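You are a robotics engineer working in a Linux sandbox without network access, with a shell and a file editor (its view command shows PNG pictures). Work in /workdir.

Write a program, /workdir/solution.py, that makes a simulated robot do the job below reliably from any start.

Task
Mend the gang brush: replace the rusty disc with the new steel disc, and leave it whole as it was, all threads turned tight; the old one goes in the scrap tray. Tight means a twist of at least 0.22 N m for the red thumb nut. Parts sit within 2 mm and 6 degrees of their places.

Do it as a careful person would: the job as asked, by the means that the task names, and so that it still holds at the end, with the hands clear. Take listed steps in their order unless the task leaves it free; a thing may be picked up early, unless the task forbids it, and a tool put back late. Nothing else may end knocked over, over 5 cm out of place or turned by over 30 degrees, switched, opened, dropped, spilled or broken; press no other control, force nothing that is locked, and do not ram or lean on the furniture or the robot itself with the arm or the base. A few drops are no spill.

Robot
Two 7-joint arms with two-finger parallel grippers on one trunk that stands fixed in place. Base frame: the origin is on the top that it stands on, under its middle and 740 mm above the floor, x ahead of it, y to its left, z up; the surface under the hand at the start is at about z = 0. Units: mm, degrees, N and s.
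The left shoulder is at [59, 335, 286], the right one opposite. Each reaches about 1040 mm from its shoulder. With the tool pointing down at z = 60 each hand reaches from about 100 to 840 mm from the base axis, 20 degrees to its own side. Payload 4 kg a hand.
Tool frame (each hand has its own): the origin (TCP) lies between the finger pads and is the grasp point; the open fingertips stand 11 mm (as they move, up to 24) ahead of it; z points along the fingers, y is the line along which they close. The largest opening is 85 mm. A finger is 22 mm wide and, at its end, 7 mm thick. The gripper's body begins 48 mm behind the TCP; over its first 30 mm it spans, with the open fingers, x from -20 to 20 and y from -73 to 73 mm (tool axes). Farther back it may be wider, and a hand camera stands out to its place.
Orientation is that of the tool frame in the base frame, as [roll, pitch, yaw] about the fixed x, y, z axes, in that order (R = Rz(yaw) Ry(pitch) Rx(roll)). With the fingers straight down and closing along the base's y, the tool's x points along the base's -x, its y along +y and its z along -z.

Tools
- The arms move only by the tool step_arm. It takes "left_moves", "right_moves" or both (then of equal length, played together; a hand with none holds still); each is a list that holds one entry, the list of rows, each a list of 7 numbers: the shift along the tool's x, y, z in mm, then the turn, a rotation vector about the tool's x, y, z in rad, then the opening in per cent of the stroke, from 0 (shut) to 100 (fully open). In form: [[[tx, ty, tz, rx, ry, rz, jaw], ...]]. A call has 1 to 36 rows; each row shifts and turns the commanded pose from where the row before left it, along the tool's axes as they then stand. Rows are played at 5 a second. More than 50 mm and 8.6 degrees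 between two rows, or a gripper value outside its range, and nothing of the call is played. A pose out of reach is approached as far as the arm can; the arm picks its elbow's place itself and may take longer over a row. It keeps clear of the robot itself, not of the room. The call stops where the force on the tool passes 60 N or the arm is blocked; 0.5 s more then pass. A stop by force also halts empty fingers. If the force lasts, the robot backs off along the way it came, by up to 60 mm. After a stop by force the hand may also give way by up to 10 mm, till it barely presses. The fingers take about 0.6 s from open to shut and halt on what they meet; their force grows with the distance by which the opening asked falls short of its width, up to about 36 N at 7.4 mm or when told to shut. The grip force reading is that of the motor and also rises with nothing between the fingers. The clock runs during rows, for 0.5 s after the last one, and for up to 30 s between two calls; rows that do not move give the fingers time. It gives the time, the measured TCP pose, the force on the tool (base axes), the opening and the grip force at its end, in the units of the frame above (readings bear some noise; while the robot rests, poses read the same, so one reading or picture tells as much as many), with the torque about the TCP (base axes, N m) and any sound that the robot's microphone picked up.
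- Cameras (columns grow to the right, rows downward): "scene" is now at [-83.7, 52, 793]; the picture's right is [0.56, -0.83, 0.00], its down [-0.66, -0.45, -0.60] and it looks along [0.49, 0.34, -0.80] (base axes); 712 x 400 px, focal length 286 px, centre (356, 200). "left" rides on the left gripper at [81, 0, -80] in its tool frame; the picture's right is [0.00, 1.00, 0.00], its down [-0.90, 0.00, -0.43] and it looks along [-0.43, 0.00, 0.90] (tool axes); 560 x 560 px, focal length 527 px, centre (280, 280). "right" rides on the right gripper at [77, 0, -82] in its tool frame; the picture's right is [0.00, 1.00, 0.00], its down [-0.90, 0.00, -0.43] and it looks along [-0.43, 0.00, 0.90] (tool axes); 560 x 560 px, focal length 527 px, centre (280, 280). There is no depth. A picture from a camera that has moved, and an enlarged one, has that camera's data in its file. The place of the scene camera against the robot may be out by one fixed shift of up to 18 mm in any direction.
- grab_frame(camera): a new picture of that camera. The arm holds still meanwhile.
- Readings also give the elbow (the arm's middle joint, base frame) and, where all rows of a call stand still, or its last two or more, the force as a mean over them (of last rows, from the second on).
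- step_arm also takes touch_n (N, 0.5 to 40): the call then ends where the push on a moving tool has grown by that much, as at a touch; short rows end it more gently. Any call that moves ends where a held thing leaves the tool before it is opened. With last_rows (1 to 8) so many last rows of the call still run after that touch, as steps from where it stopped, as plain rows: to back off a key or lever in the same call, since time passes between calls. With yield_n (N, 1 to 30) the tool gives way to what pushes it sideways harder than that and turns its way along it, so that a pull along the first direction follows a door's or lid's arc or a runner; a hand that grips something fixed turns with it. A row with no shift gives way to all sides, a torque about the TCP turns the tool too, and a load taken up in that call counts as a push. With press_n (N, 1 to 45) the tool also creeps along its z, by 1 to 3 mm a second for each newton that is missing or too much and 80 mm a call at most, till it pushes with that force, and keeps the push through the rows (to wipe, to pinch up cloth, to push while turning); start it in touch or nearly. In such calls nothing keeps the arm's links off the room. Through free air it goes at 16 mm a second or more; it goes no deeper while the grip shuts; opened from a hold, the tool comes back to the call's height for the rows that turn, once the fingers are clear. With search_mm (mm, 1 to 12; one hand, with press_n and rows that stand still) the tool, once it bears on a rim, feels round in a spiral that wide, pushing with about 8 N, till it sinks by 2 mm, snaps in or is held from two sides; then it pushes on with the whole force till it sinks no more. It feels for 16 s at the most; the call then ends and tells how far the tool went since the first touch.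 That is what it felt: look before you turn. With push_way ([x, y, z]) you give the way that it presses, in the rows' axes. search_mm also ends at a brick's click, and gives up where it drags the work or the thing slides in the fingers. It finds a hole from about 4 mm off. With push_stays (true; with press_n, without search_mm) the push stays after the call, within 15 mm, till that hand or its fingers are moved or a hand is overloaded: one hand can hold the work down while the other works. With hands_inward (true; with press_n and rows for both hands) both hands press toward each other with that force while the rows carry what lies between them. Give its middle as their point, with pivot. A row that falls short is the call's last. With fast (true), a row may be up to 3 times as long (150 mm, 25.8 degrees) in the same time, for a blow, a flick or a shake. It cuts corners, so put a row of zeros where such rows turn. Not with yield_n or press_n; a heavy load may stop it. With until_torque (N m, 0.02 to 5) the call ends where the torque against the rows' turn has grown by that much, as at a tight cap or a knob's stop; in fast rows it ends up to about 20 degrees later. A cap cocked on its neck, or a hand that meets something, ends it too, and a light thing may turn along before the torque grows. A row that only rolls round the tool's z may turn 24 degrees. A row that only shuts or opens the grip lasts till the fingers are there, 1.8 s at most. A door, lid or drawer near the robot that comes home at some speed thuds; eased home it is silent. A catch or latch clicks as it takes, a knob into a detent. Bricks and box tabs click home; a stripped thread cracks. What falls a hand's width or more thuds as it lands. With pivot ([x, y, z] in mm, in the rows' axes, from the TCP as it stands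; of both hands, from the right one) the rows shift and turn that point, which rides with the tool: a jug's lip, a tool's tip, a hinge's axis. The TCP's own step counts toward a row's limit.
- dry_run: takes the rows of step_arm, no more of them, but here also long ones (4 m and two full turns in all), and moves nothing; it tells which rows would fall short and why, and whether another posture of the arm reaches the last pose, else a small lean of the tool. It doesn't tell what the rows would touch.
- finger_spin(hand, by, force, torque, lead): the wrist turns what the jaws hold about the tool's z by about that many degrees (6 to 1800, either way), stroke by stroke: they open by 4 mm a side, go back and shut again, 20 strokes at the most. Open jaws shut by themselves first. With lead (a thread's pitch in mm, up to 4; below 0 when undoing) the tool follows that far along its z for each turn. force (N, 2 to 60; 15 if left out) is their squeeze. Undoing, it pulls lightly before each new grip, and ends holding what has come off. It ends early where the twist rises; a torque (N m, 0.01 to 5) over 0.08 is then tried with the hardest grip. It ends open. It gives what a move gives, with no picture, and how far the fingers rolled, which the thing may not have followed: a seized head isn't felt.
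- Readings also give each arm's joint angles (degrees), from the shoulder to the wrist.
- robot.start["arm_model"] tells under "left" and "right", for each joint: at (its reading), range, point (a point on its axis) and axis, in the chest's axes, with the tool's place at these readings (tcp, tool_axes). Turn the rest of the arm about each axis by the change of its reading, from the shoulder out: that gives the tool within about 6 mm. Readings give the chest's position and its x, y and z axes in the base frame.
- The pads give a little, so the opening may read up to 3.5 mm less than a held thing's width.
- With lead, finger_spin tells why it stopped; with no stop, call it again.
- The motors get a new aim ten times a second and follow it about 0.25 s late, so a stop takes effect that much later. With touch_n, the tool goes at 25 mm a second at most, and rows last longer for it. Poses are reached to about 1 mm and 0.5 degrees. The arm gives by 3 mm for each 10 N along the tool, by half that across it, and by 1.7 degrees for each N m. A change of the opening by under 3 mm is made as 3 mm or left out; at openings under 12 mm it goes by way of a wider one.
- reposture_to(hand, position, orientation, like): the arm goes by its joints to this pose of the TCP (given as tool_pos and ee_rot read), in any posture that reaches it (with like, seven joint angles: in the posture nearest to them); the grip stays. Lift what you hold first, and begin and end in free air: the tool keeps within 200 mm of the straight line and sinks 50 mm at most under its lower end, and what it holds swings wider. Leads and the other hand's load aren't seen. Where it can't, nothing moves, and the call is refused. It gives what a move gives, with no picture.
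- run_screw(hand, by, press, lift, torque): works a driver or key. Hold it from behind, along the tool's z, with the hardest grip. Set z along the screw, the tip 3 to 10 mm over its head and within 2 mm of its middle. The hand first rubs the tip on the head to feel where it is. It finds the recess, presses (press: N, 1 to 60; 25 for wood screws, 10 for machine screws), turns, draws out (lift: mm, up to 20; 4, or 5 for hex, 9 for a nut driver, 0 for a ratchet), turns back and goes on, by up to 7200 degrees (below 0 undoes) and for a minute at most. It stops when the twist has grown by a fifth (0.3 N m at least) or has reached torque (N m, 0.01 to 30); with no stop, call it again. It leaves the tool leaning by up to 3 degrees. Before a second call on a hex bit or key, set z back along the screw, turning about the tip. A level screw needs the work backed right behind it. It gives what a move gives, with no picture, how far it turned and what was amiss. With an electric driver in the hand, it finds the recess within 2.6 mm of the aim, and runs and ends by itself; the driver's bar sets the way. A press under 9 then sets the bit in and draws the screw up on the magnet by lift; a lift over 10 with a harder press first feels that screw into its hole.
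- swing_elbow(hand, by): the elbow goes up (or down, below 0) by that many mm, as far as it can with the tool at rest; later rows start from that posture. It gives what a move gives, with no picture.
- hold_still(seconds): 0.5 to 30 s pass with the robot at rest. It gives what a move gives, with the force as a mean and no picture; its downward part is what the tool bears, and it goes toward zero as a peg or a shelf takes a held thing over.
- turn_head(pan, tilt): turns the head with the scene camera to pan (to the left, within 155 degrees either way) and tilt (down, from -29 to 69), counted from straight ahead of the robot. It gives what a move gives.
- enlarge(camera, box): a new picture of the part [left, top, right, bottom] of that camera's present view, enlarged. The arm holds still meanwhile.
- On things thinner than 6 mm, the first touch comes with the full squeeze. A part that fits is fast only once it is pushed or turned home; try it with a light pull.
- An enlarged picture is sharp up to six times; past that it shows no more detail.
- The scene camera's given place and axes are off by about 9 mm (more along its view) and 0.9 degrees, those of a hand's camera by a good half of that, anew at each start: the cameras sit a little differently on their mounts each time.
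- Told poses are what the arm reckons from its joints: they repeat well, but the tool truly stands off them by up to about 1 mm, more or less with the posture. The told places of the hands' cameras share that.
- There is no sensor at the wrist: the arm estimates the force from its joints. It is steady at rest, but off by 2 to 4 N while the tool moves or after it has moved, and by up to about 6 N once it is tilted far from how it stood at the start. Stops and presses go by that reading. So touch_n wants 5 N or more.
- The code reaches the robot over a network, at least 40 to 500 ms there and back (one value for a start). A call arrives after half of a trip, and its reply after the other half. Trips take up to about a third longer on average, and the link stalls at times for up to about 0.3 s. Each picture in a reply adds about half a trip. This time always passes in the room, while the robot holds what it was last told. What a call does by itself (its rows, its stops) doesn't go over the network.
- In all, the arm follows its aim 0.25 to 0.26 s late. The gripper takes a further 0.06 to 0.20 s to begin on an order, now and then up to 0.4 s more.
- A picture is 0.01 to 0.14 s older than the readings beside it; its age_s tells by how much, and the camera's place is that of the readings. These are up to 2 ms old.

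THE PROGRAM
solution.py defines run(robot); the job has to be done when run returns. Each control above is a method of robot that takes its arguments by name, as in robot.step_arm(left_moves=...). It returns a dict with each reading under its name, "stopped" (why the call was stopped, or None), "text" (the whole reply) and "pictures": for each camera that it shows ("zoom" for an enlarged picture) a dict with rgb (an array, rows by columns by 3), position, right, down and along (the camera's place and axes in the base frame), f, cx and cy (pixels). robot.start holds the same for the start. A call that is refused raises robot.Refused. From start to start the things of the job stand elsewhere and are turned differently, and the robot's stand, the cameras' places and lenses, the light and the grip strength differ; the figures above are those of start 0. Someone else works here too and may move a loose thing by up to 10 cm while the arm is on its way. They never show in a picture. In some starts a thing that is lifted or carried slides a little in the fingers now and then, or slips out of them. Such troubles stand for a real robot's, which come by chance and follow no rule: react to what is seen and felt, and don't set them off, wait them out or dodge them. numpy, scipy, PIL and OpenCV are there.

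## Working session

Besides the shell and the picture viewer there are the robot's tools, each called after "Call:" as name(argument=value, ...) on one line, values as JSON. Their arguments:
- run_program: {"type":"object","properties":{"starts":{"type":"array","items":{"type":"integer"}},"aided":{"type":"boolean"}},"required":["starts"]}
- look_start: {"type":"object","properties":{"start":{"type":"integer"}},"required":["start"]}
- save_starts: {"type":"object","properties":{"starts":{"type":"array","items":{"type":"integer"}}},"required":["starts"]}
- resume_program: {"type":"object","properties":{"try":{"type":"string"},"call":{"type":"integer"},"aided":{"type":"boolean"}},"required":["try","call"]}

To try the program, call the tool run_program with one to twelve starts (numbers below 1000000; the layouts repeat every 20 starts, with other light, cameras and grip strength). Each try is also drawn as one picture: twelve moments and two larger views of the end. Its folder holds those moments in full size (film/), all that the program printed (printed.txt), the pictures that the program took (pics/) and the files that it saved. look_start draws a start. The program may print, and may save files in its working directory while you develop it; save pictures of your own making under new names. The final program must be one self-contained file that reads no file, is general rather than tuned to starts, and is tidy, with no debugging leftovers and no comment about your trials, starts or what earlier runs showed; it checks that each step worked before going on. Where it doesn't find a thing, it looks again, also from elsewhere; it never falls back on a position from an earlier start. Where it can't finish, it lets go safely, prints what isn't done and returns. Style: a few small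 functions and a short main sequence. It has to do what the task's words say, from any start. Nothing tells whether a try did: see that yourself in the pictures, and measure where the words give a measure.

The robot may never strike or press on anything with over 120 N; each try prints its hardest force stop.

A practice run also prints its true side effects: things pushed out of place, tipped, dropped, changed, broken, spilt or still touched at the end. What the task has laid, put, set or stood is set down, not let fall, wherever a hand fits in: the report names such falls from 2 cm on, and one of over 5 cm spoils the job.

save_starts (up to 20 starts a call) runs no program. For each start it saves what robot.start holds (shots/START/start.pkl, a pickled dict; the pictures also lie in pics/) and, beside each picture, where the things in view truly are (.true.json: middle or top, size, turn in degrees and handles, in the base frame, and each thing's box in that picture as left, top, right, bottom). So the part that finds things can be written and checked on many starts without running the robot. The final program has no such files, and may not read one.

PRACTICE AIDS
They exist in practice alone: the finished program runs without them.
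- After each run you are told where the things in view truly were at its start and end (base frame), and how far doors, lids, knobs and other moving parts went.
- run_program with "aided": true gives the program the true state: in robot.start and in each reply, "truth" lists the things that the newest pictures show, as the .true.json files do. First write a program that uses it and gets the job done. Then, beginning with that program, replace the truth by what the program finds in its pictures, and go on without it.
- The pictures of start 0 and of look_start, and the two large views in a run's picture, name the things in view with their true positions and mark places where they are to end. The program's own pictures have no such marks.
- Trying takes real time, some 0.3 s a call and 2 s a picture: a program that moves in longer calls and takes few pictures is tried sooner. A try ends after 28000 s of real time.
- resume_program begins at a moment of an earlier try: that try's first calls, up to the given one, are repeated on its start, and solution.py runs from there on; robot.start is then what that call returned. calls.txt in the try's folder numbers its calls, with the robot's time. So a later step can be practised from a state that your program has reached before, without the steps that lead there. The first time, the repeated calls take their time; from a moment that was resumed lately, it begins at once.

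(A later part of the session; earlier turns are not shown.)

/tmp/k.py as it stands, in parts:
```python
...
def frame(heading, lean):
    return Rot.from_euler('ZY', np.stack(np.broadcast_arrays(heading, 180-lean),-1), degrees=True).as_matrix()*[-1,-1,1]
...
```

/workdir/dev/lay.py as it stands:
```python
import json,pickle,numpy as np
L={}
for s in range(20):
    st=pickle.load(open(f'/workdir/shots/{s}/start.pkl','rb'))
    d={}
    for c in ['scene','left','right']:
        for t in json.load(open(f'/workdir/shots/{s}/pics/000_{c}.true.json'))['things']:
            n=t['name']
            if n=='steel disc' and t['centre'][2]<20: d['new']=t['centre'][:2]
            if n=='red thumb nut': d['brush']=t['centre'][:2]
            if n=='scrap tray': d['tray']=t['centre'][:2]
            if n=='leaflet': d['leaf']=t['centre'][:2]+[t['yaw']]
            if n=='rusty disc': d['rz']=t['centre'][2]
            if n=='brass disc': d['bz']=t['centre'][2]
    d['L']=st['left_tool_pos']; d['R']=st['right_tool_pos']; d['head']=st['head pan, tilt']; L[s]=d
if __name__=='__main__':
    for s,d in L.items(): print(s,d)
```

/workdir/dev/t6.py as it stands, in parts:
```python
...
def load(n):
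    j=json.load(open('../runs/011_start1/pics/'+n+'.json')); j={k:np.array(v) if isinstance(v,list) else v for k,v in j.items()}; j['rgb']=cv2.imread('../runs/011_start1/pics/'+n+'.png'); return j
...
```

View /tmp/m.png

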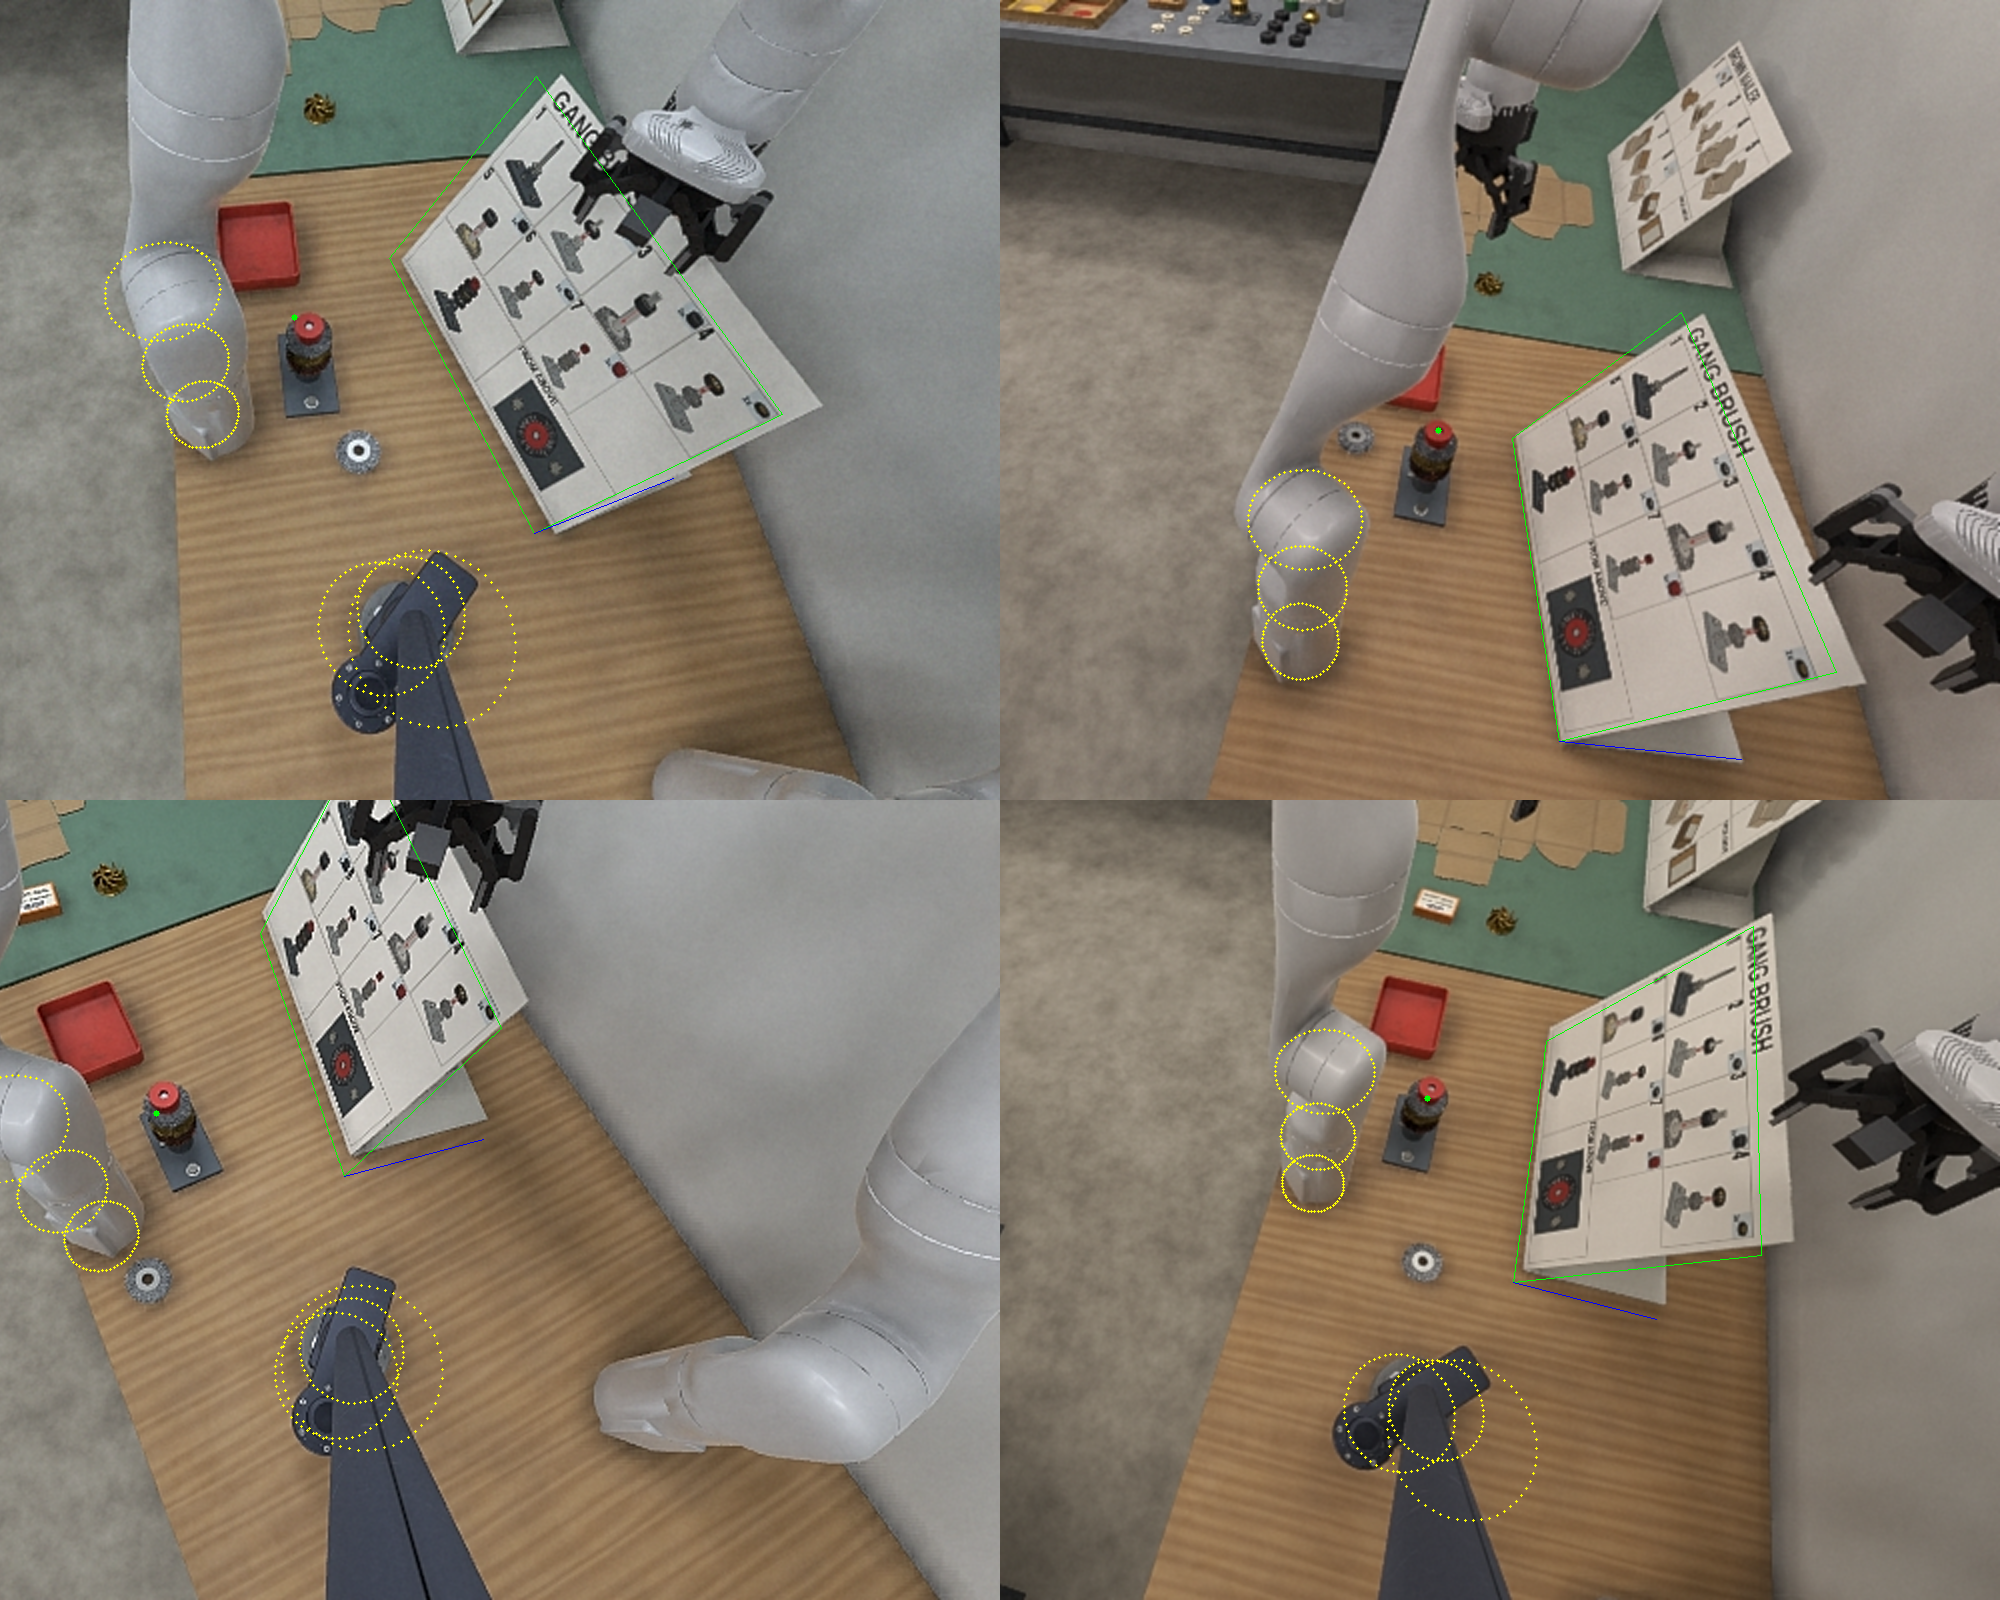

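```bash
mkdir -p /workdir/src; cd /workdir/src; cat > a_head.py <<'E'
"""Mend the gang brush: undo the nut, unstack, swap the rusty disc for the new one, restack, tighten."""
from collections import namedtuple
from dataclasses import dataclass

import cv2
import numpy as np
from numpy.linalg import norm
from scipy.ndimage import map_coordinates
from scipy.optimize import minimize
from scipy.spatial.transform import Rotation

UP = np.array([0., 0., 1.])
LEAN = 40        # leaning so far, the hand clears the spindle and its camera is straight over the grip
HOVER = 180      # height of the TCP between moves
PLAY = 12        # how much wider than a part the fingers open
TIP = 127        # height of the spindle's tip
PITCH = 1.5
TWIST = 0.35     # N m: well over the 0.22 asked for, and under what makes the fingers slip
REST = {'left': (-135, 15, 0, 60, 0, 60, 0), 'right': (50, 0, 0, 60, 0, 60, 0)}

Shape = namedtuple('Shape', 'width height rings')    # rings: radii of the edges on its upper face
DISC = Shape(55, 12, (14.6, 7.25))
SPACER = Shape(24, 12, (11.9, 7.25))
NUT = Shape(34, 20, (16.5, 5))
SPINDLE = Shape(12, 0, (4,))
PLATE = np.array([55, 32])                           # half sides of the brush's foot
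TRAY = np.array([65, 55])

Plan = namedtuple('Plan', 'merit arm heading lean posture')


@dataclass(eq=False)
class Part:
    name: str
    shape: Shape
    seat: float               # height of its underside on the finished brush
    place: str = 'spindle'    # or 'bench', 'tray', 'hand', 'lost'
    at: np.ndarray = None     # middle of its underside


class Setback(Exception):
    """A step did not work out."""


# ---------------------------------------------------------------- geometry

def level(xy, z):
    return np.array([xy[0], xy[1], z], float)


def direction(degrees):
    angle = np.radians(degrees)
    return np.stack([np.cos(angle), np.sin(angle), 0 * angle], -1)


def tool_axes(heading, lean):
    """Orientation of a hand whose fingers lean from straight down toward the heading."""
    angles = np.stack(np.broadcast_arrays(heading, 180 - lean), -1)
    return Rotation.from_euler('ZY', angles, degrees=True).as_matrix() * [-1, -1, 1]


def finger_reach(opening):
    """How far the fingertips stand ahead of the TCP; they swing on 57 mm links."""
    return -29 + 53 * np.sqrt(1 - ((opening / 2 - 5) / 57) ** 2)


def grip_offset(shape, heading, lean):
    """From a part's underside to the TCP of a grip whose pads end just above that underside."""
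    reach, (cos, sin, _) = finger_reach(shape.width), direction(lean)
    return (shape.height / 2 - 3.5 + 11 * sin + reach * cos) * UP - (reach - 10) * sin * direction(heading)


def hand_balls(opening):
    """Balls (x, y, z, radius) that enclose the hand and wrist, in the tool frame."""
    side, end = opening / 2, finger_reach(opening - PLAY)
    half = [(x, side + 3.5, end - 3, 3.5) for x in (-8, 0, 8)]
    half += [(-4, side + 5, end - 17, 8), (4, side + 5, end - 17, 8), (0, side + 12, end - 42, 15),
             (0, 42 + side / 4, -62, 21), (0, 10, -85, 36), (52, 25, -148, 23)]
    middle = [(-44, 0, -105, 25), (78, 0, -98, 30)] + [(0, 0, z, 46) for z in (-130, -180, -230, -280)]
    return np.array(half + [(x, -y, z, r) for x, y, z, r in half] + middle)


def block(xy, top, radius=0, half=(0, 0), yaw=0):
    """An upright obstacle: a rectangle with these half sides, grown by the radius."""
    return (*xy[:2], *direction(yaw)[:2], *half, radius, top)


def gap(points, blocks):
    """Distance from each point to the nearest block, below zero inside one."""
    x, y, cos, sin, long, wide, radius, top = np.transpose(blocks)
    dx, dy, above = points[..., :1] - x, points[..., 1:2] - y, points[..., 2:] - top

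    def both(a, b):
        return np.hypot(np.maximum(a, 0), np.maximum(b, 0)) + np.minimum(np.maximum(a, b), 0)
    return both(both(abs(dx * cos + dy * sin) - long, abs(dy * cos - dx * sin) - wide) - radius, above).min(-1)


E
cat > c_arm.py <<'E'
# ---------------------------------------------------------------- the arms

class Arm:
    """One arm: its kinematics and its plain moves."""

    def __init__(self, robot, hand):
        self.robot, self.hand, self.reply = robot, hand, robot.start
        model, chest = robot.start['arm_model'][hand], np.array(robot.start['chest position'])
        self.zero, self.range, self.axis = (np.array(model[key]) for key in ('at', 'range', 'axis'))
        self.point, self.tcp, self.axes = model['point'] + chest, model['tcp'] + chest, np.transpose(model['tool_axes'])
        self.opening, self.aim = 85, self.pose()
        self.mount = None      # correction of the camera's told pose
        self.station = None    # how it takes hold on the spindle
        self.spindle = None    # where it sees the spindle from there

    def read(self, name):
        return np.array(self.reply[f'{self.hand}_{name}'])

    def pose(self):
        return self.read('tool_pos'), Rotation.from_euler('xyz', self.read('ee_rot'), degrees=True).as_matrix()

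    def holds(self, part):
        return -5 < self.read('opening') - part.shape.width < 4

    def view(self):
        return View(self.robot.grab_frame(camera=self.hand)['pictures'][self.hand], self.mount)

    def forward(self, postures):
        """Places of the seven joints and the TCP, and the tool's axes."""
        axes, shift, places = np.eye(3), np.zeros(3), []
        for i, point in enumerate(self.point):
            places.append(axes @ point + shift)
            turn = np.multiply.outer(postures[..., i] - self.zero[i], self.axis[i])
            axes = axes @ Rotation.from_rotvec(turn, degrees=True).as_matrix()
            shift = places[-1] - axes @ point
        return np.stack(np.broadcast_arrays(*places, axes @ self.tcp + shift), -2), axes @ self.axes

    def postures(self, tcp, axes, flip):
        """Joint angles that reach these poses with the elbow up; flip (1 or -1) picks the wrist's side."""
        straight, rest = self.forward(np.zeros(7))
        upper, fore, hand = np.diff(straight[1::2, 2])
        x, y, z = (tcp - hand * axes[..., 2] - level(straight[0], straight[1, 2])).T
        bend = np.arccos(np.clip((x * x + y * y + z * z - upper ** 2 - fore ** 2) / (2 * upper * fore), -1, 1))
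        tilt = np.arctan2(np.hypot(x, y), z) - np.arctan2(fore * np.sin(bend), upper + fore * np.cos(bend))
        swing, way = np.arctan2(y, x), self.axis[0, 2]
        forearm = Rotation.from_euler('ZY', np.column_stack([swing, tilt + bend]))
        wrist = (forearm.inv() * Rotation.from_matrix(axes @ rest.T)).as_euler('ZYZ')
        wrist = (wrist + (flip < 0) * np.array([np.pi, 0, np.pi])) * [-way, flip, -way]
        return (np.degrees(np.column_stack([swing * way, tilt, 0 * x, bend, wrist])) + 180) % 360 - 180

    def clearance(self, postures, balls, blocks):
        """Least distance between the blocks and the forearm, wrist and hand."""
        places, axes = self.forward(postures)
        hand = places[:, 7:] + balls[:, :3] @ axes.transpose(0, 2, 1)
        forearm = np.linspace(places[:, 3], places[:, 5], 6, axis=1)
        return np.minimum((gap(hand, blocks) - balls[:, 3]).min(1), gap(forearm, blocks).min(1) - 55)

    def call(self, tool, **args):
        try:
            self.reply = getattr(self.robot, tool)(**args)
        except self.robot.Refused as why:
            raise Setback(f'{tool} was refused: {why}') from None
        if self.reply['stopped']:
            self.aim = self.pose()
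        return self.reply['stopped']

    def slide(self, goal, axes=None, stride=40, **guard):
        """Move the TCP along a straight line; tells whether something stopped it."""
        start, before = self.aim
        axes = before if axes is None else axes
        turn = Rotation.from_matrix(before.T @ axes).as_rotvec()
        n = min(int(max(norm(goal - start) / stride, norm(turn) / .14)) + 1, 36)
        steps = (goal - start) / n @ (before @ Rotation.from_rotvec(np.outer(range(n), turn / n)).as_matrix())
        rows = [[*step.tolist(), *(turn / n).tolist(), self.opening / .85] for step in steps]
        self.aim = goal, axes
        stopped = self.call('step_arm', **{f'{self.hand}_moves': [rows]}, **guard)
        if not stopped and norm(self.pose()[0] - goal) > 10:
            self.aim = self.pose()
            raise Setback(f'the {self.hand} hand fell short')
        return bool(stopped)

    def rise(self, z, **guard):
        return self.slide(level(self.aim[0], z), **guard)

    def grip(self, opening):
        self.opening = opening
        self.slide(self.aim[0])

    def swing(self, posture):
        """Go by the joints, in hops short enough to keep to the straight line between the postures."""
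        start = self.read('joint angles')
        for hop in np.linspace(start, posture, int(abs(posture - start).max() / 70) + 2)[1:]:
            places, axes = self.forward(hop)
            self.aim = places[7], axes
            if self.call('reposture_to', hand=self.hand, position=places[7].tolist(), like=hop.tolist(),
                         orientation=Rotation.from_matrix(axes).as_euler('xyz', degrees=True).tolist()):
                raise Setback(self.reply['stopped'])


E
cat > d_plan.py <<'E'
# ---------------------------------------------------------------- planning

class Bench:
    """What is known of the work place, and the choice of ways through it."""

    def __init__(self, robot):
        self.robot = robot
        self.arms = [Arm(robot, 'right'), Arm(robot, 'left')]    # the one at work comes first
        self.parts, self.leaflet, self.spots = [], [], []
        self.brush = self.plate_yaw = self.tray = self.tray_yaw = None
        self.failed = []                                         # plans that led to a setback

    def blocks(self, arm, target=None):
        """The obstacles for an arm; whatever stands at the target is the work itself, not an obstacle."""
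        things = [block(part.at, part.at[2] + part.shape.height, part.shape.width / 2)
                  for part in self.parts if part.place in ('bench', 'tray')]
        if self.brush is not None:
            things.append(block(self.brush, 140, DISC.width / 2))
        things = [thing for thing in things if target is None or norm(thing[:2] - target[:2]) > 10]
        things += [block(other.point[0], 340 if other is arm else 700, 50) for other in self.arms]
        things.append(block((-15, 0), 800, 75))                  # the trunk
        if self.plate_yaw is not None:
            things.append(block(self.brush, 8, half=PLATE, yaw=self.plate_yaw))
        if self.tray is not None:
            for side in range(4):
                yaw, (out, along) = self.tray_yaw + 90 * side, np.roll(TRAY, side)
                things.append(block(self.tray + (out - 2) * direction(yaw), 30, 2, (0, along - 2), yaw))
        return things + self.leaflet

    def plan(self, arm, shape, at, lean, hover=HOVER):
        """The best heading for going straight down to a part and up again, or None if none is clear."""
        stages = [(0, 0), (.15, 0), (.4, 0), (.7, 0), (1, 0)] + [(0, -60), (0, 60)] * (lean == 0 and at[2] > 50)
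        share, roll = np.transpose(stages)
        headings = np.arange(0, 360, 10)
        all_headings = (headings[:, None] + roll).ravel()
        tcp = at + grip_offset(shape, all_headings, lean)
        tcp[:, 2] += np.resize(share, len(tcp)) * (hover - tcp[:, 2])
        blocks, plans = self.blocks(arm, at), []
        for flip in (1, -1):
            postures = arm.postures(tcp, tool_axes(all_headings, lean), flip)
            clear = arm.clearance(postures, hand_balls(shape.width + PLAY), blocks).reshape(len(headings), -1).min(1)
            for heading, room, way in zip(headings, clear, postures.reshape(len(headings), -1, 7)):
                slack = min((way - arm.range[:, 0]).min(), (arm.range[:, 1] - way).min(), way[:, 3].min() - 15)
                whirl = abs(np.diff(way[:5], axis=0)).max()
                if room > 1 and slack > 1 and whirl < 60:
                    travel = abs(way[4] - arm.read('joint angles')).max()
                    failures = sum(bad[1:4] == (arm, heading, lean) for bad in self.failed)
                    merit = min(room, 25) + min(slack, 15) - max(whirl - 20, 0) / 4 - travel / 15 - 10 * failures
                    plans.append(Plan(merit, arm, heading, lean, way[4]))
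        return max(plans, key=lambda plan: plan.merit, default=None)

    def plan_for(self, arm, part, place, lean=LEAN):
        """How this arm would take hold of the part, or let go of it, at that place."""
        if place == 'spindle' and lean == LEAN:
            arm.station = arm.station or self.plan(arm, DISC, level(self.brush, 52), lean)
            return arm.station
        return self.plan(arm, part.shape, part.at if place == part.place else self.tray, lean)

    def parking(self, arm, part, lean, goal):
        """A free spot where this arm can leave a part, and whence an arm can take it on to the goal."""
        takers = [other for other in self.arms if self.plan_for(other, part, goal)]
        others = [block(other.at, 20, other.shape.width / 2) for other in self.parts if other.place == 'bench']
        others += [block(self.tray, 30, half=TRAY, yaw=self.tray_yaw), block(self.brush, 8, max(PLATE) - 15)]
        free = [spot for spot in self.spots if gap(spot, others) > part.shape.width / 2 + 35]
        choices = []
        for spot in sorted(free, key=lambda spot: norm(spot - self.brush)):
            plan = self.plan(arm, part.shape, spot, lean)
            onward = plan and [self.plan(other, part.shape, spot, LEAN) for other in takers]
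            if onward and any(onward):
                merit = plan.merit + max(way.merit - 15 * (way.arm is not arm) for way in onward if way)
                choices.append((merit - norm(spot - self.brush) / 8, plan, spot))
            if len(choices) == 25:
                break
        return max(choices, key=lambda choice: choice[0])[1:] if choices else None

    def travel(self, arm, posture):
        """Swing an arm to a posture, over the top of things where need be; the other arm makes room first."""
        if arm is not self.arms[0]:
            self.rest(self.arms[0])
            self.arms.reverse()
        start, blocks = arm.read('joint angles'), self.blocks(arm)
        balls = np.vstack([hand_balls(85), (0, 0, 0, DISC.width / 2)])
        routes = []
        for lift in np.outer((0, 15, 30, 50), np.eye(7)[1]):
            route = [start, start - lift, posture - lift, posture]
            path = np.linspace(route[:-1], route[1:], 15).reshape(-1, 7)
            room = min(arm.clearance(path, balls, blocks).min(), arm.forward(path)[0][:, 7, 2].min() - 120)
            routes.append((min(room, 20) - lift.sum() / 8, room, route[1:] if lift.any() else [posture]))
        _, room, route = max(routes, key=lambda choice: choice[0])
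        if room < min(arm.clearance(np.array([start, posture]), balls, blocks).min() - 3, 0):
            raise Setback(f'no clear way for the {arm.hand} arm')
        for stop in route:
            arm.swing(stop)

    def rest(self, arm):
        if norm(arm.read('tool_pos') - arm.forward(np.array(REST[arm.hand]))[0][7]) > 20:
            self.travel(arm, np.array(REST[arm.hand]))


E
cat > ../dev/p1.py <<'E'
import sys,pickle,time
exec(''.join(open('/workdir/src/'+f).read() for f in('a_head.py','c_arm.py','d_plan.py')))
from lay import L
np.set_printoptions(precision=0,suppress=True,linewidth=200)
class Fake:
    def __init__(s,st): s.start=st
def leaflet(mid,yaw):
    n=direction(yaw-90)
    return [block(level(mid,0)-n*z/4,z+55,10,(210,96.5-z/4),yaw) for z in range(0,260,53)]
def make(s,new=None,lay=None):
    d=lay or L[s]; b=Bench(Fake(pickle.load(open(f'/workdir/shots/{s}/start.pkl','rb'))))
    b.brush=level(d['brush'],0); b.plate_yaw=b.tray_yaw=45; b.tray=b.brush+[106,177,4]; b.leaflet=leaflet(d['leaf'][:2],d['leaf'][2])
    b.parts=[Part('new',DISC,52,'bench',level(new or d.get('new',(150,470)),0))]
    g=np.mgrid[-200:800:20,-200:800:20,0:1].reshape(3,-1).T.astype(float); u=(g[:,0]+g[:,1])/2**.5; v=(g[:,1]-g[:,0])/2**.5
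    ok=(v<205)&(v>-390)&(u<(b.brush[0]+b.brush[1])/2**.5+280)&(gap(g,b.blocks(b.arms[0]))>45)&(gap(g,[block((60,330),9,40,(200,0),63)])>-1000)
    b.spots=list(g[ok]); return b
def show(p): return '      -     ' if p is None else '%s h%3d m%3.0f '%(p.arm.hand[0],p.heading,p.merit)
if __name__=='__main__':
  for s in range(20):
    b=make(s); t=time.time(); nut=Part('nut',NUT,112,at=level(b.brush,112)); new=b.parts[0]
    print('%2d'%s,b.brush[:2],'nut',*[show(b.plan_for(a,nut,'spindle',0)) for a in b.arms],'sta',*[show(b.plan_for(a,new,'spindle')) for a in b.arms],'tray',*[show(b.plan_for(a,new,'tray')) for a in b.arms],'new',*[show(b.plan_for(a,new,'bench')) for a in b.arms],'%.2f'%(time.time()-t))
E
cd ../dev; python p1.py
```

```text
Traceback (most recent call last):
  File "/workdir/dev/p1.py", line 21, in <module>
    print('%2d'%s,b.brush[:2],'nut',*[show(b.plan_for(a,nut,'spindle',0)) for a in b.arms],'sta',*[show(b.plan_for(a,new,'spindle')) for a in b.arms],'tray',*[show(b.plan_for(a,new,'tray')) for a in b.arms],'new',*[show(b.plan_for(a,new,'bench')) for a in b.arms],'%.2f'%(time.time()-t))
                                           ~~~~~~~~~~^^^^^^^^^^^^^^^^^^^
  File "<string>", line 253, in plan_for
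  File "<string>", line 228, in plan
TypeError: can't multiply sequence by non-int of type 'numpy.bool'
```

```bash
cd /workdir/dev; sed -i 's/\[(0, -60), (0, 60)\] \* (lean == 0 and at\[2\] > 50)/([(0, -60), (0, 60)] if lean == 0 and at[2] > 50 else [])/' ../src/d_plan.py; python p1.py
```

```text
 0 [255. 354.] nut       -      l h 90 m 23  sta r h 90 m 26  l h260 m 28  tray r h 80 m  0  l h150 m 18  new       -      l h270 m  4  0.17
 1 [184. 283.] nut r h 20 m 16        -      sta r h170 m 38  l h100 m 24  tray r h120 m 16  l h140 m 10  new r h180 m 31  l h180 m 23  0.17
 2 [325. 424.] nut       -      l h160 m 37  sta r h120 m 36  l h120 m 34  tray       -      l h140 m 18  new r h130 m 37  l h270 m 24  0.18
 3 [325. 424.] nut       -      l h110 m 37  sta r h100 m 35  l h110 m 32  tray       -      l h140 m 18  new r h 60 m  6  l h320 m 30  0.17
 4 [184. 283.] nut r h 30 m 16        -      sta r h170 m 38  l h100 m 24  tray r h120 m 16  l h140 m 11  new r h 90 m 25  l h 90 m 17  0.16
 5 [113. 212.] nut       -            -      sta r h190 m 38  l h170 m 23  tray r h140 m 19  l h140 m  8  new       -      l h 10 m 26  0.16
 6 [184. 283.] nut r h 20 m 16        -      sta r h170 m 38  l h220 m 23  tray r h120 m 15  l h140 m 10  new       -            -      0.15
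 7 [184. 283.] nut r h 20 m 16        -      sta r h170 m 38  l h100 m 24  tray r h120 m 16  l h140 m 11  new r h130 m 15  l h 20 m 13  0.13
 8 [184. 283.] nut r h 20 m 17        -      sta r h170 m 38  l h100 m 24  tray r h120 m 16  l h140 m 11  new r h210 m 38  l h190 m 30  0.13
 9 [184. 283.] nut r h 20 m 16        -      sta r h180 m 37  l h100 m 24  tray r h120 m 15  l h140 m 10  new r h190 m 31  l h 10 m 16  0.13
10 [255. 354.] nut       -      l h 90 m 23  sta r h140 m 37  l h120 m 29  tray r h 80 m -0  l h140 m 18  new r h100 m 25  l h170 m 27  0.15
11 [219. 318.] nut r h 80 m 31        -      sta r h160 m 37  l h240 m 27  tray r h100 m 13  l h140 m 16  new r h200 m 38  l h190 m 25  0.15
12 [396. 495.] nut       -      l h180 m 37  sta r h 80 m 33  l h120 m 37  tray       -      l h140 m 18  new r h150 m 37  l h130 m 25  0.16
13 [255. 354.] nut       -      l h100 m 24  sta r h100 m 36  l h250 m 29  tray r h 80 m -0  l h140 m 19  new       -      l h200 m 14  0.15
14 [184. 283.] nut r h 30 m 16        -      sta r h180 m 30  l h220 m 23  tray r h100 m 13  l h140 m 11  new       -            -      0.18
15 [148. 247.] nut       -            -      sta r h180 m 38  l h190 m 22  tray r h130 m 18  l h140 m 10  new r h180 m 37  l h170 m 24  0.16
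16 [255. 354.] nut       -      l h110 m 24  sta r h140 m 37  l h120 m 29  tray r h 80 m  0  l h140 m 18  new r h130 m 34  l h140 m 12  0.17
17 [255. 354.] nut       -      l h140 m 25  sta r h 80 m 26  l h260 m 29  tray r h 80 m  0  l h140 m 19  new r h100 m 25  l h300 m 27  0.16
18 [325. 424.] nut       -      l h160 m 38  sta r h100 m 35  l h100 m 31  tray       -      l h110 m 15  new r h110 m 36  l h130 m 20  0.15
19 [184. 283.] nut r h 20 m 16        -      sta r h180 m 37  l h220 m 23  tray r h110 m 15  l h140 m 11  new r h190 m 15  l h180 m -3  0.13
```

```bash
cd /workdir/src; cat > b_vis.py <<'E'
# ---------------------------------------------------------------- pictures

class View:
    """A picture with its camera's pose, corrected by a shift (mm) and a turn (rad / 100) in its own axes."""

    def __init__(self, picture, mount=None):
        mount = np.zeros(6) if mount is None else mount
        axes = np.column_stack([picture['right'], picture['down'], picture['along']])
        self.at = picture['position'] + axes @ mount[:3]
        self.axes = axes @ Rotation.from_rotvec(mount[3:] / 100).as_matrix()
        self.rgb, self.f, self.middle = picture['rgb'], picture['f'], np.array([picture['cx'], picture['cy']]) - .5

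    def pixels(self, points):
        ray = (points - self.at) @ self.axes
        return self.middle + self.f * ray[..., :2] / np.maximum(ray[..., 2:], 1)

    def colours(self, points):
        """Log colours at a sheet of points."""
        pixels = self.pixels(points).astype('f4')
        return np.log(cv2.remap(self.rgb, pixels, None, cv2.INTER_LINEAR, borderMode=cv2.BORDER_REPLICATE) + np.float32(15))

    def sees(self, points):
        pixels = self.pixels(points)
        return ((pixels > 0) & (pixels < self.rgb.shape[1::-1])).all(-1)


def sheet(middle, reach, step):
    """A level square of points."""
    ticks = np.arange(-reach, reach + step / 2, step)
    x, y = np.meshgrid(ticks, ticks)
    return middle + np.dstack([x, y, 0 * x])


def calibrate(picture, tcp, axes, opening):
    """The correction of a hand camera's pose that puts the fingertips' outline where the picture shows it."""
    side, end = opening / 2, finger_reach(opening)
    edges = [edge for way in (-1, 1) for t in np.linspace(0, 1, 12) for edge in (
        (9.4, way * (side + 2 + 3.5 * t), end - 1.6, .7, 0, .7),
        (6 - 12 * t, way * side, end, 0, -way, 0),
        (-11, way * side, end - 6 - 12 * t, 0, -way, 0))]
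    points, outward = tcp + np.array(edges)[:, :3] @ axes.T, np.array(edges)[:, 3:] @ axes.T
    light = cv2.GaussianBlur(np.log(picture['rgb'].max(2) + np.float32(10)), (0, 0), 1)

    def contrast(view, places, spread):
        outer, inner = (map_coordinates(light, view.pixels(places + way * outward).T[::-1], order=1, mode='nearest')
                        for way in (spread, -spread))
        return np.tanh(1.5 * (outer - inner)).mean(0)

    told = View(picture)
    shifts = np.mgrid[-21:22:1.5, -14:15, -21:22:1.5].reshape(3, -1).T @ axes.T
    mount = np.r_[shifts[contrast(told, points - shifts[:, None], 1.2).argmax()] @ told.axes, 0, 0, 0]
    for spread in (.7, .3):
        simplex = mount + np.vstack([np.zeros(6), spread * np.eye(6)])
        mount = minimize(lambda m: .002 * m[3:] @ m[3:] - contrast(View(picture, m), points, spread), mount,
                         method='Nelder-Mead', options={'initial_simplex': simplex, 'xatol': .02}).x
    return mount if contrast(View(picture, mount), points, 1.2) > .5 else None


E
cat > ../dev/g1.py <<'E'
def run(robot):
    import pickle
    b=Bench(robot); out={}
    for a in b.arms:
        out[a.hand]=calibrate(robot.start['pictures'][a.hand],*a.pose(),a.read('opening'))
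        if a.pose()[0][2]<340: a.rise(340)
    for a in b.arms[::-1]: a.swing(np.array(REST[a.hand]))
    robot.turn_head(pan=50,tilt=58)
    out['scene']=robot.grab_frame(camera='scene')['pictures']['scene']
    out['zoom']=robot.enlarge(camera='scene',box=[178,60,534,260])['pictures']['zoom']
    pickle.dump(out,open('g1.pkl','wb'))
    if abs(robot.start['head pan, tilt'][0]-34.3)<.1:
        a=b.arms[1]
        for p,hd,ln in (((330,330,430),225,100),((0,560,430),270,100)):
            R=tool_axes(hd,ln); q=min([a.postures(np.array([p],float),R[None],f)[0] for f in (1,-1)],key=lambda q:abs(q[4:]).max())
            try: a.swing(q); a.view()
            except Setback as e: print(e,q)
        a.swing(np.array(REST['left']))
        a=b.arms[0]; 
        for z in (340,):
          for y,hd in((0,180),):
            R=tool_axes(hd,90); q=a.postures(np.array([[170,y,z]],float),R[None],1)[0]; print(q.round())
E
cat > ../mk.sh <<'E'
#!/bin/sh
# mk.sh extra-files... : assemble solution.py
cd /workdir; cat src/a_head.py src/b_vis.py src/c_arm.py src/d_plan.py "$@" > solution.py
E
chmod +x ../mk.sh; cd ..; ./mk.sh dev/g1.py; python -c "
import solution as S,pickle,numpy as np,time
for s in range(4):
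    st=pickle.load(open(f'shots/{s}/start.pkl','rb'))
    class F: start=st
    for a in S.Bench(F).arms:
        t=time.time(); print(S.calibrate(st['pictures'][a.hand],*a.pose(),a.read('opening')).round(1),round(time.time()-t,2))
"
```

```text
[ 1.9  4.6  5.2 -0.  -0.2  0.2] 0.76
[ 0.1 11.3 16.  -0.2  0.3  0.7] 0.6
[-0.4 -0.2 -5.1 -0.1  0.2  0.4] 0.66
[ -5.2   0.1 -10.   -0.    0.1   0.4] 0.6
[-1.   1.2 -0.4 -0.2 -0.1 -0.4] 0.54
[ 2.1  3.1  8.8 -0.2  0.   0.1] 0.54
[-0.4  2.9 -6.6  0.1 -1.   0.1] 0.58
[ 1.   1.7 -2.9  0.3  0.4  0.3] 1.17
```

Call:
run_program(starts=[0,5,6,10,12,14,15,17], aided=true)

```text
start 0: the program ran to its end; ended at 58 s after 18 calls; force stops 0; side effects: none; picture: runs/014_start0/film.png
truly, at the start (base frame, mm): steel disc middle [185.0, 386.0, 6.0], turned -80.0 degrees; brass disc middle [255.0, 354.0, 82.0], turned -135.0 degrees; steel disc middle [255.0, 354.0, 106.0], turned -135.0 degrees; red thumb nut middle [255.0, 354.0, 122.0], turned -135.0 degrees; rusty disc middle [255.0, 354.0, 58.0], turned -135.0 degrees; scrap top [361.0, 530.0, 4.0], turned -135.0 degrees; scrap tray middle [361.0, 530.0, 15.0], turned -135.0 degrees; leaflet middle [366.0, 200.0, 133.0], turned -126.0 degrees; seal carton middle [544.0, 714.0, 10.0], turned -51.0 degrees; brass impeller middle [629.0, 629.0, 9.0], turned -135.0 degrees; brown mailer right inner wall middle [649.0, 773.0, 2.0], turned to 0.0 degrees (shut 90.0, open 0.0); brown mailer right wall top middle [673.0, 798.0, 2.0], turned to 0.0 degrees (shut 90.0, open 0.0)
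truly, at the end (base frame, mm): steel disc middle [185.0, 386.0, 6.0], turned -80.0 degrees; brass disc middle [255.0, 354.0, 82.0], turned -135.0 degrees; steel disc middle [255.0, 354.0, 106.0], turned -135.0 degrees; red thumb nut middle [255.0, 354.0, 122.0], turned -135.0 degrees; rusty disc middle [255.0, 354.0, 58.0], turned -135.0 degrees; scrap top [361.0, 530.0, 4.0], turned -135.0 degrees
truly, parts that move: brown mailer right inner wall turns from 90 (shut) to 0 (open) degrees: 0 at the start, 0 to 0 on the way, 0 at the end; brown mailer right wall top turns from 90 (shut) to 0 (open) degrees: 0 at the start, 0 to 0 on the way, 0 at the end
reposture_to was refused: it found no way there; nothing moved [ -23.96055761   44.70704257    0.           86.86618187  143.61808499
 -143.40489975  -26.77718442]
reposture_to was refused: it found no way there; nothing moved [ -96.4095567    45.44359692    0.           85.20314225 -167.74226044
 -148.83632171    9.4195623 ]
[ 38.  48.   0.  87. -48. 123. 149.]

start 5: the program ran to its end; ended at 20 s after 8 calls; force stops 0; side effects: none; picture: runs/014_start5/film.png
truly, at the start (base frame, mm): steel disc middle [14.0, 186.0, 6.0], turned -57.0 degrees; brass disc middle [113.0, 212.0, 82.0], turned -135.0 degrees; steel disc middle [113.0, 212.0, 106.0], turned -135.0 degrees; red thumb nut middle [113.0, 212.0, 122.0], turned -135.0 degrees; rusty disc middle [113.0, 212.0, 58.0], turned -135.0 degrees; scrap top [219.0, 389.0, 4.0], turned -135.0 degrees; leaflet middle [337.0, -5.0, 133.0], turned -136.0 degrees; seal carton middle [403.0, 573.0, 10.0], turned -51.0 degrees; brass impeller middle [488.0, 488.0, 9.0], turned -135.0 degrees; brown mailer right inner wall middle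 [508.0, 632.0, 2.0], turned to 0.0 degrees (shut 90.0, open 0.0)
truly, at the end (base frame, mm): steel disc middle [14.0, 186.0, 6.0], turned -57.0 degrees; brass disc middle [113.0, 212.0, 82.0], turned -135.0 degrees; steel disc middle [113.0, 212.0, 106.0], turned -135.0 degrees; red thumb nut middle [113.0, 212.0, 122.0], turned -135.0 degrees; rusty disc middle [113.0, 212.0, 58.0], turned -135.0 degrees; scrap top [219.0, 389.0, 4.0], turned -135.0 degrees
truly, parts that move: brown mailer right inner wall turns from 90 (shut) to 0 (open) degrees: 0 at the start, 0 to 0 on the way, 0 at the end

start 6: the program ran to its end; ended at 23 s after 9 calls; force stops 0; side effects: none; picture: runs/014_start6/film.png
truly, at the start (base frame, mm): steel disc middle [102.0, 227.0, 6.0], turned -14.0 degrees; brass disc middle [184.0, 283.0, 82.0], turned -135.0 degrees; steel disc middle [184.0, 283.0, 106.0], turned -135.0 degrees; red thumb nut middle [184.0, 283.0, 122.0], turned -135.0 degrees; rusty disc middle [184.0, 283.0, 58.0], turned -135.0 degrees; scrap top [290.0, 460.0, 4.0], turned -135.0 degrees; scrap tray middle [290.0, 460.0, 15.0], turned -135.0 degrees; leaflet middle [385.0, 161.0, 133.0], turned -152.0 degrees; seal carton middle [474.0, 643.0, 10.0], turned -51.0 degrees; brass impeller middle [559.0, 559.0, 9.0], turned -135.0 degrees; brown mailer right inner wall middle [578.0, 703.0, 2.0], turned to 0.0 degrees (shut 90.0, open 0.0); brown mailer right wall top middle [603.0, 727.0, 2.0], turned to 0.0 degrees (shut 90.0, open 0.0)
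truly, at the end (base frame, mm): steel disc middle [102.0, 227.0, 6.0], turned -14.0 degrees; brass disc middle [184.0, 283.0, 82.0], turned -135.0 degrees; steel disc middle [184.0, 283.0, 106.0], turned -135.0 degrees; red thumb nut middle [184.0, 283.0, 122.0], turned -135.0 degrees; rusty disc middle [184.0, 283.0, 58.0], turned -135.0 degrees; scrap top [290.0, 460.0, 4.0], turned -135.0 degrees
truly, parts that move: brown mailer right inner wall turns from 90 (shut) to 0 (open) degrees: 0 at the start, 0 to 0 on the way, 0 at the end; brown mailer right wall top turns from 90 (shut) to 0 (open) degrees: 0 at the start, 0 to 0 on the way, 0 at the end

start 10: the program ran to its end; ended at 25 s after 9 calls; force stops 0; side effects: none; picture: runs/014_start10/film.png
truly, at the start (base frame, mm): brass disc middle [255.0, 354.0, 82.0], turned -135.0 degrees; steel disc middle [255.0, 354.0, 106.0], turned -135.0 degrees; red thumb nut middle [255.0, 354.0, 122.0], turned -135.0 degrees; rusty disc middle [255.0, 354.0, 58.0], turned -135.0 degrees; scrap top [361.0, 530.0, 4.0], turned -135.0 degrees; scrap tray middle [361.0, 530.0, 15.0], turned -135.0 degrees; brass impeller middle [629.0, 629.0, 9.0], turned -135.0 degrees; seal carton middle [544.0, 714.0, 10.0], turned -51.0 degrees; leaflet middle [555.0, 210.0, 133.0], turned -136.0 degrees; brown mailer right inner wall middle [649.0, 773.0, 2.0], turned to 0.0 degrees (shut 90.0, open 0.0); brown mailer right wall top middle [673.0, 798.0, 2.0], turned to 0.0 degrees (shut 90.0, open 0.0)
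truly, at the end (base frame, mm): steel disc middle [161.0, 407.0, 6.0], turned 35.0 degrees; brass disc middle [255.0, 354.0, 82.0], turned -135.0 degrees; steel disc middle [255.0, 354.0, 106.0], turned -135.0 degrees; red thumb nut middle [255.0, 354.0, 122.0], turned -135.0 degrees; rusty disc middle [255.0, 354.0, 58.0], turned -135.0 degrees; scrap top [361.0, 530.0, 4.0], turned -135.0 degrees
truly, parts that move: brown mailer right inner wall turns from 90 (shut) to 0 (open) degrees: 0 at the start, 0 to 0 on the way, 0 at the end; brown mailer right wall top turns from 90 (shut) to 0 (open) degrees: 0 at the start, 0 to 0 on the way, 0 at the end

start 12: the program ran to its end; ended at 23 s after 9 calls; force stops 0; side effects: none; picture: runs/014_start12/film.png
truly, at the start (base frame, mm): steel disc middle [206.0, 368.0, 6.0], turned -86.0 degrees; brass disc middle [396.0, 495.0, 82.0], turned -135.0 degrees; steel disc middle [396.0, 495.0, 106.0], turned -135.0 degrees; red thumb nut middle [396.0, 495.0, 122.0], turned -135.0 degrees; rusty disc middle [396.0, 495.0, 58.0], turned -135.0 degrees; scrap top [502.0, 672.0, 4.0], turned -135.0 degrees; leaflet middle [520.0, 228.0, 133.0], turned -125.0 degrees; scrap tray middle [502.0, 672.0, 15.0], turned -135.0 degrees
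truly, at the end (base frame, mm): steel disc middle [206.0, 368.0, 6.0], turned -86.0 degrees; brass disc middle [396.0, 495.0, 82.0], turned -135.0 degrees; steel disc middle [396.0, 495.0, 106.0], turned -135.0 degrees; red thumb nut middle [396.0, 495.0, 122.0], turned -135.0 degrees; rusty disc middle [396.0, 495.0, 58.0], turned -135.0 degrees; scrap top [502.0, 672.0, 4.0], turned -135.0 degrees

start 14: the program ran to its end; ended at 22 s after 9 calls; force stops 0; side effects: none; picture: runs/014_start14/film.png
truly, at the start (base frame, mm): steel disc middle [95.0, 208.0, 6.0], turned -98.0 degrees; brass disc middle [184.0, 283.0, 82.0], turned -135.0 degrees; steel disc middle [184.0, 283.0, 106.0], turned -135.0 degrees; red thumb nut middle [184.0, 283.0, 122.0], turned -135.0 degrees; rusty disc middle [184.0, 283.0, 58.0], turned -135.0 degrees; scrap top [290.0, 460.0, 4.0], turned -135.0 degrees; leaflet middle [395.0, 196.0, 133.0], turned -150.0 degrees; scrap tray middle [290.0, 460.0, 15.0], turned -135.0 degrees; seal carton middle [474.0, 643.0, 10.0], turned -51.0 degrees; brass impeller middle [559.0, 559.0, 9.0], turned -135.0 degrees
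truly, at the end (base frame, mm): steel disc middle [95.0, 208.0, 6.0], turned -98.0 degrees; brass disc middle [184.0, 283.0, 82.0], turned -135.0 degrees; steel disc middle [184.0, 283.0, 106.0], turned -135.0 degrees; red thumb nut middle [184.0, 283.0, 122.0], turned -135.0 degrees; rusty disc middle [184.0, 283.0, 58.0], turned -135.0 degrees; scrap top [290.0, 460.0, 4.0], turned -135.0 degrees

start 15: the program ran to its end; ended at 24 s after 9 calls; force stops 0; side effects: none; picture: runs/014_start15/film.png
truly, at the start (base frame, mm): steel disc middle [44.0, 140.0, 6.0], turned 71.0 degrees; brass disc middle [148.0, 247.0, 82.0], turned -135.0 degrees; steel disc middle [148.0, 247.0, 106.0], turned -135.0 degrees; red thumb nut middle [148.0, 247.0, 122.0], turned -135.0 degrees; rusty disc middle [148.0, 247.0, 58.0], turned -135.0 degrees; scrap top [255.0, 424.0, 4.0], turned -135.0 degrees; leaflet middle [340.0, 6.0, 133.0], turned -136.0 degrees; brass impeller middle [523.0, 523.0, 9.0], turned -135.0 degrees; seal carton middle [438.0, 608.0, 10.0], turned -51.0 degrees; scrap tray middle [255.0, 424.0, 15.0], turned -135.0 degrees
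truly, at the end (base frame, mm): steel disc middle [44.0, 140.0, 6.0], turned 71.0 degrees; brass disc middle [148.0, 247.0, 82.0], turned -135.0 degrees; steel disc middle [148.0, 247.0, 106.0], turned -135.0 degrees; red thumb nut middle [148.0, 247.0, 122.0], turned -135.0 degrees; rusty disc middle [148.0, 247.0, 58.0], turned -135.0 degrees; scrap top [255.0, 424.0, 4.0], turned -135.0 degrees

start 17: the program ran to its end; ended at 24 s after 10 calls; force stops 0; side effects: none; picture: runs/014_start17/film.png
truly, at the start (base frame, mm): brass disc middle [255.0, 354.0, 82.0], turned -135.0 degrees; steel disc middle [255.0, 354.0, 106.0], turned -135.0 degrees; red thumb nut middle [255.0, 354.0, 122.0], turned -135.0 degrees; rusty disc middle [255.0, 354.0, 58.0], turned -135.0 degrees; scrap top [361.0, 530.0, 4.0], turned -135.0 degrees; leaflet middle [471.0, 233.0, 133.0], turned -153.0 degrees; scrap tray middle [361.0, 530.0, 15.0], turned -135.0 degrees; seal carton middle [544.0, 714.0, 10.0], turned -51.0 degrees; brass impeller middle [629.0, 629.0, 9.0], turned -135.0 degrees
truly, at the end (base frame, mm): steel disc middle [177.0, 409.0, 6.0], turned -135.0 degrees; brass disc middle [255.0, 354.0, 82.0], turned -135.0 degrees; steel disc middle [255.0, 354.0, 106.0], turned -135.0 degrees; red thumb nut middle [255.0, 354.0, 122.0], turned -135.0 degrees; rusty disc middle [255.0, 354.0, 58.0], turned -135.0 degrees; scrap top [361.0, 530.0, 4.0], turned -135.0 degrees
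```

```bash
cd /workdir; ls runs/014_start0 runs/014_start0/pics; python - <<'E'
import cv2,glob,numpy as np
ims=[cv2.imread(sorted(glob.glob(f'/workdir/runs/014_start{s}/pics/*_scene.png'))[-1]) for s in (0,5,6,10,12,14,15,17)]
cv2.imwrite('/tmp/m.png',np.vstack([np.hstack([i[:,100:612] for i in ims[k:k+4]]) for k in (0,4)]))
E
```

```text
runs/014_start0:
calls.txt
film
film.png
g1.pkl
pics
printed.txt
solution.py

runs/014_start0/pics:
000_left.json
000_left.png
000_right.json
000_right.png
000_scene.json
000_scene.png
010_scene.json
010_scene.png
011_zoom.json
011_zoom.png
```

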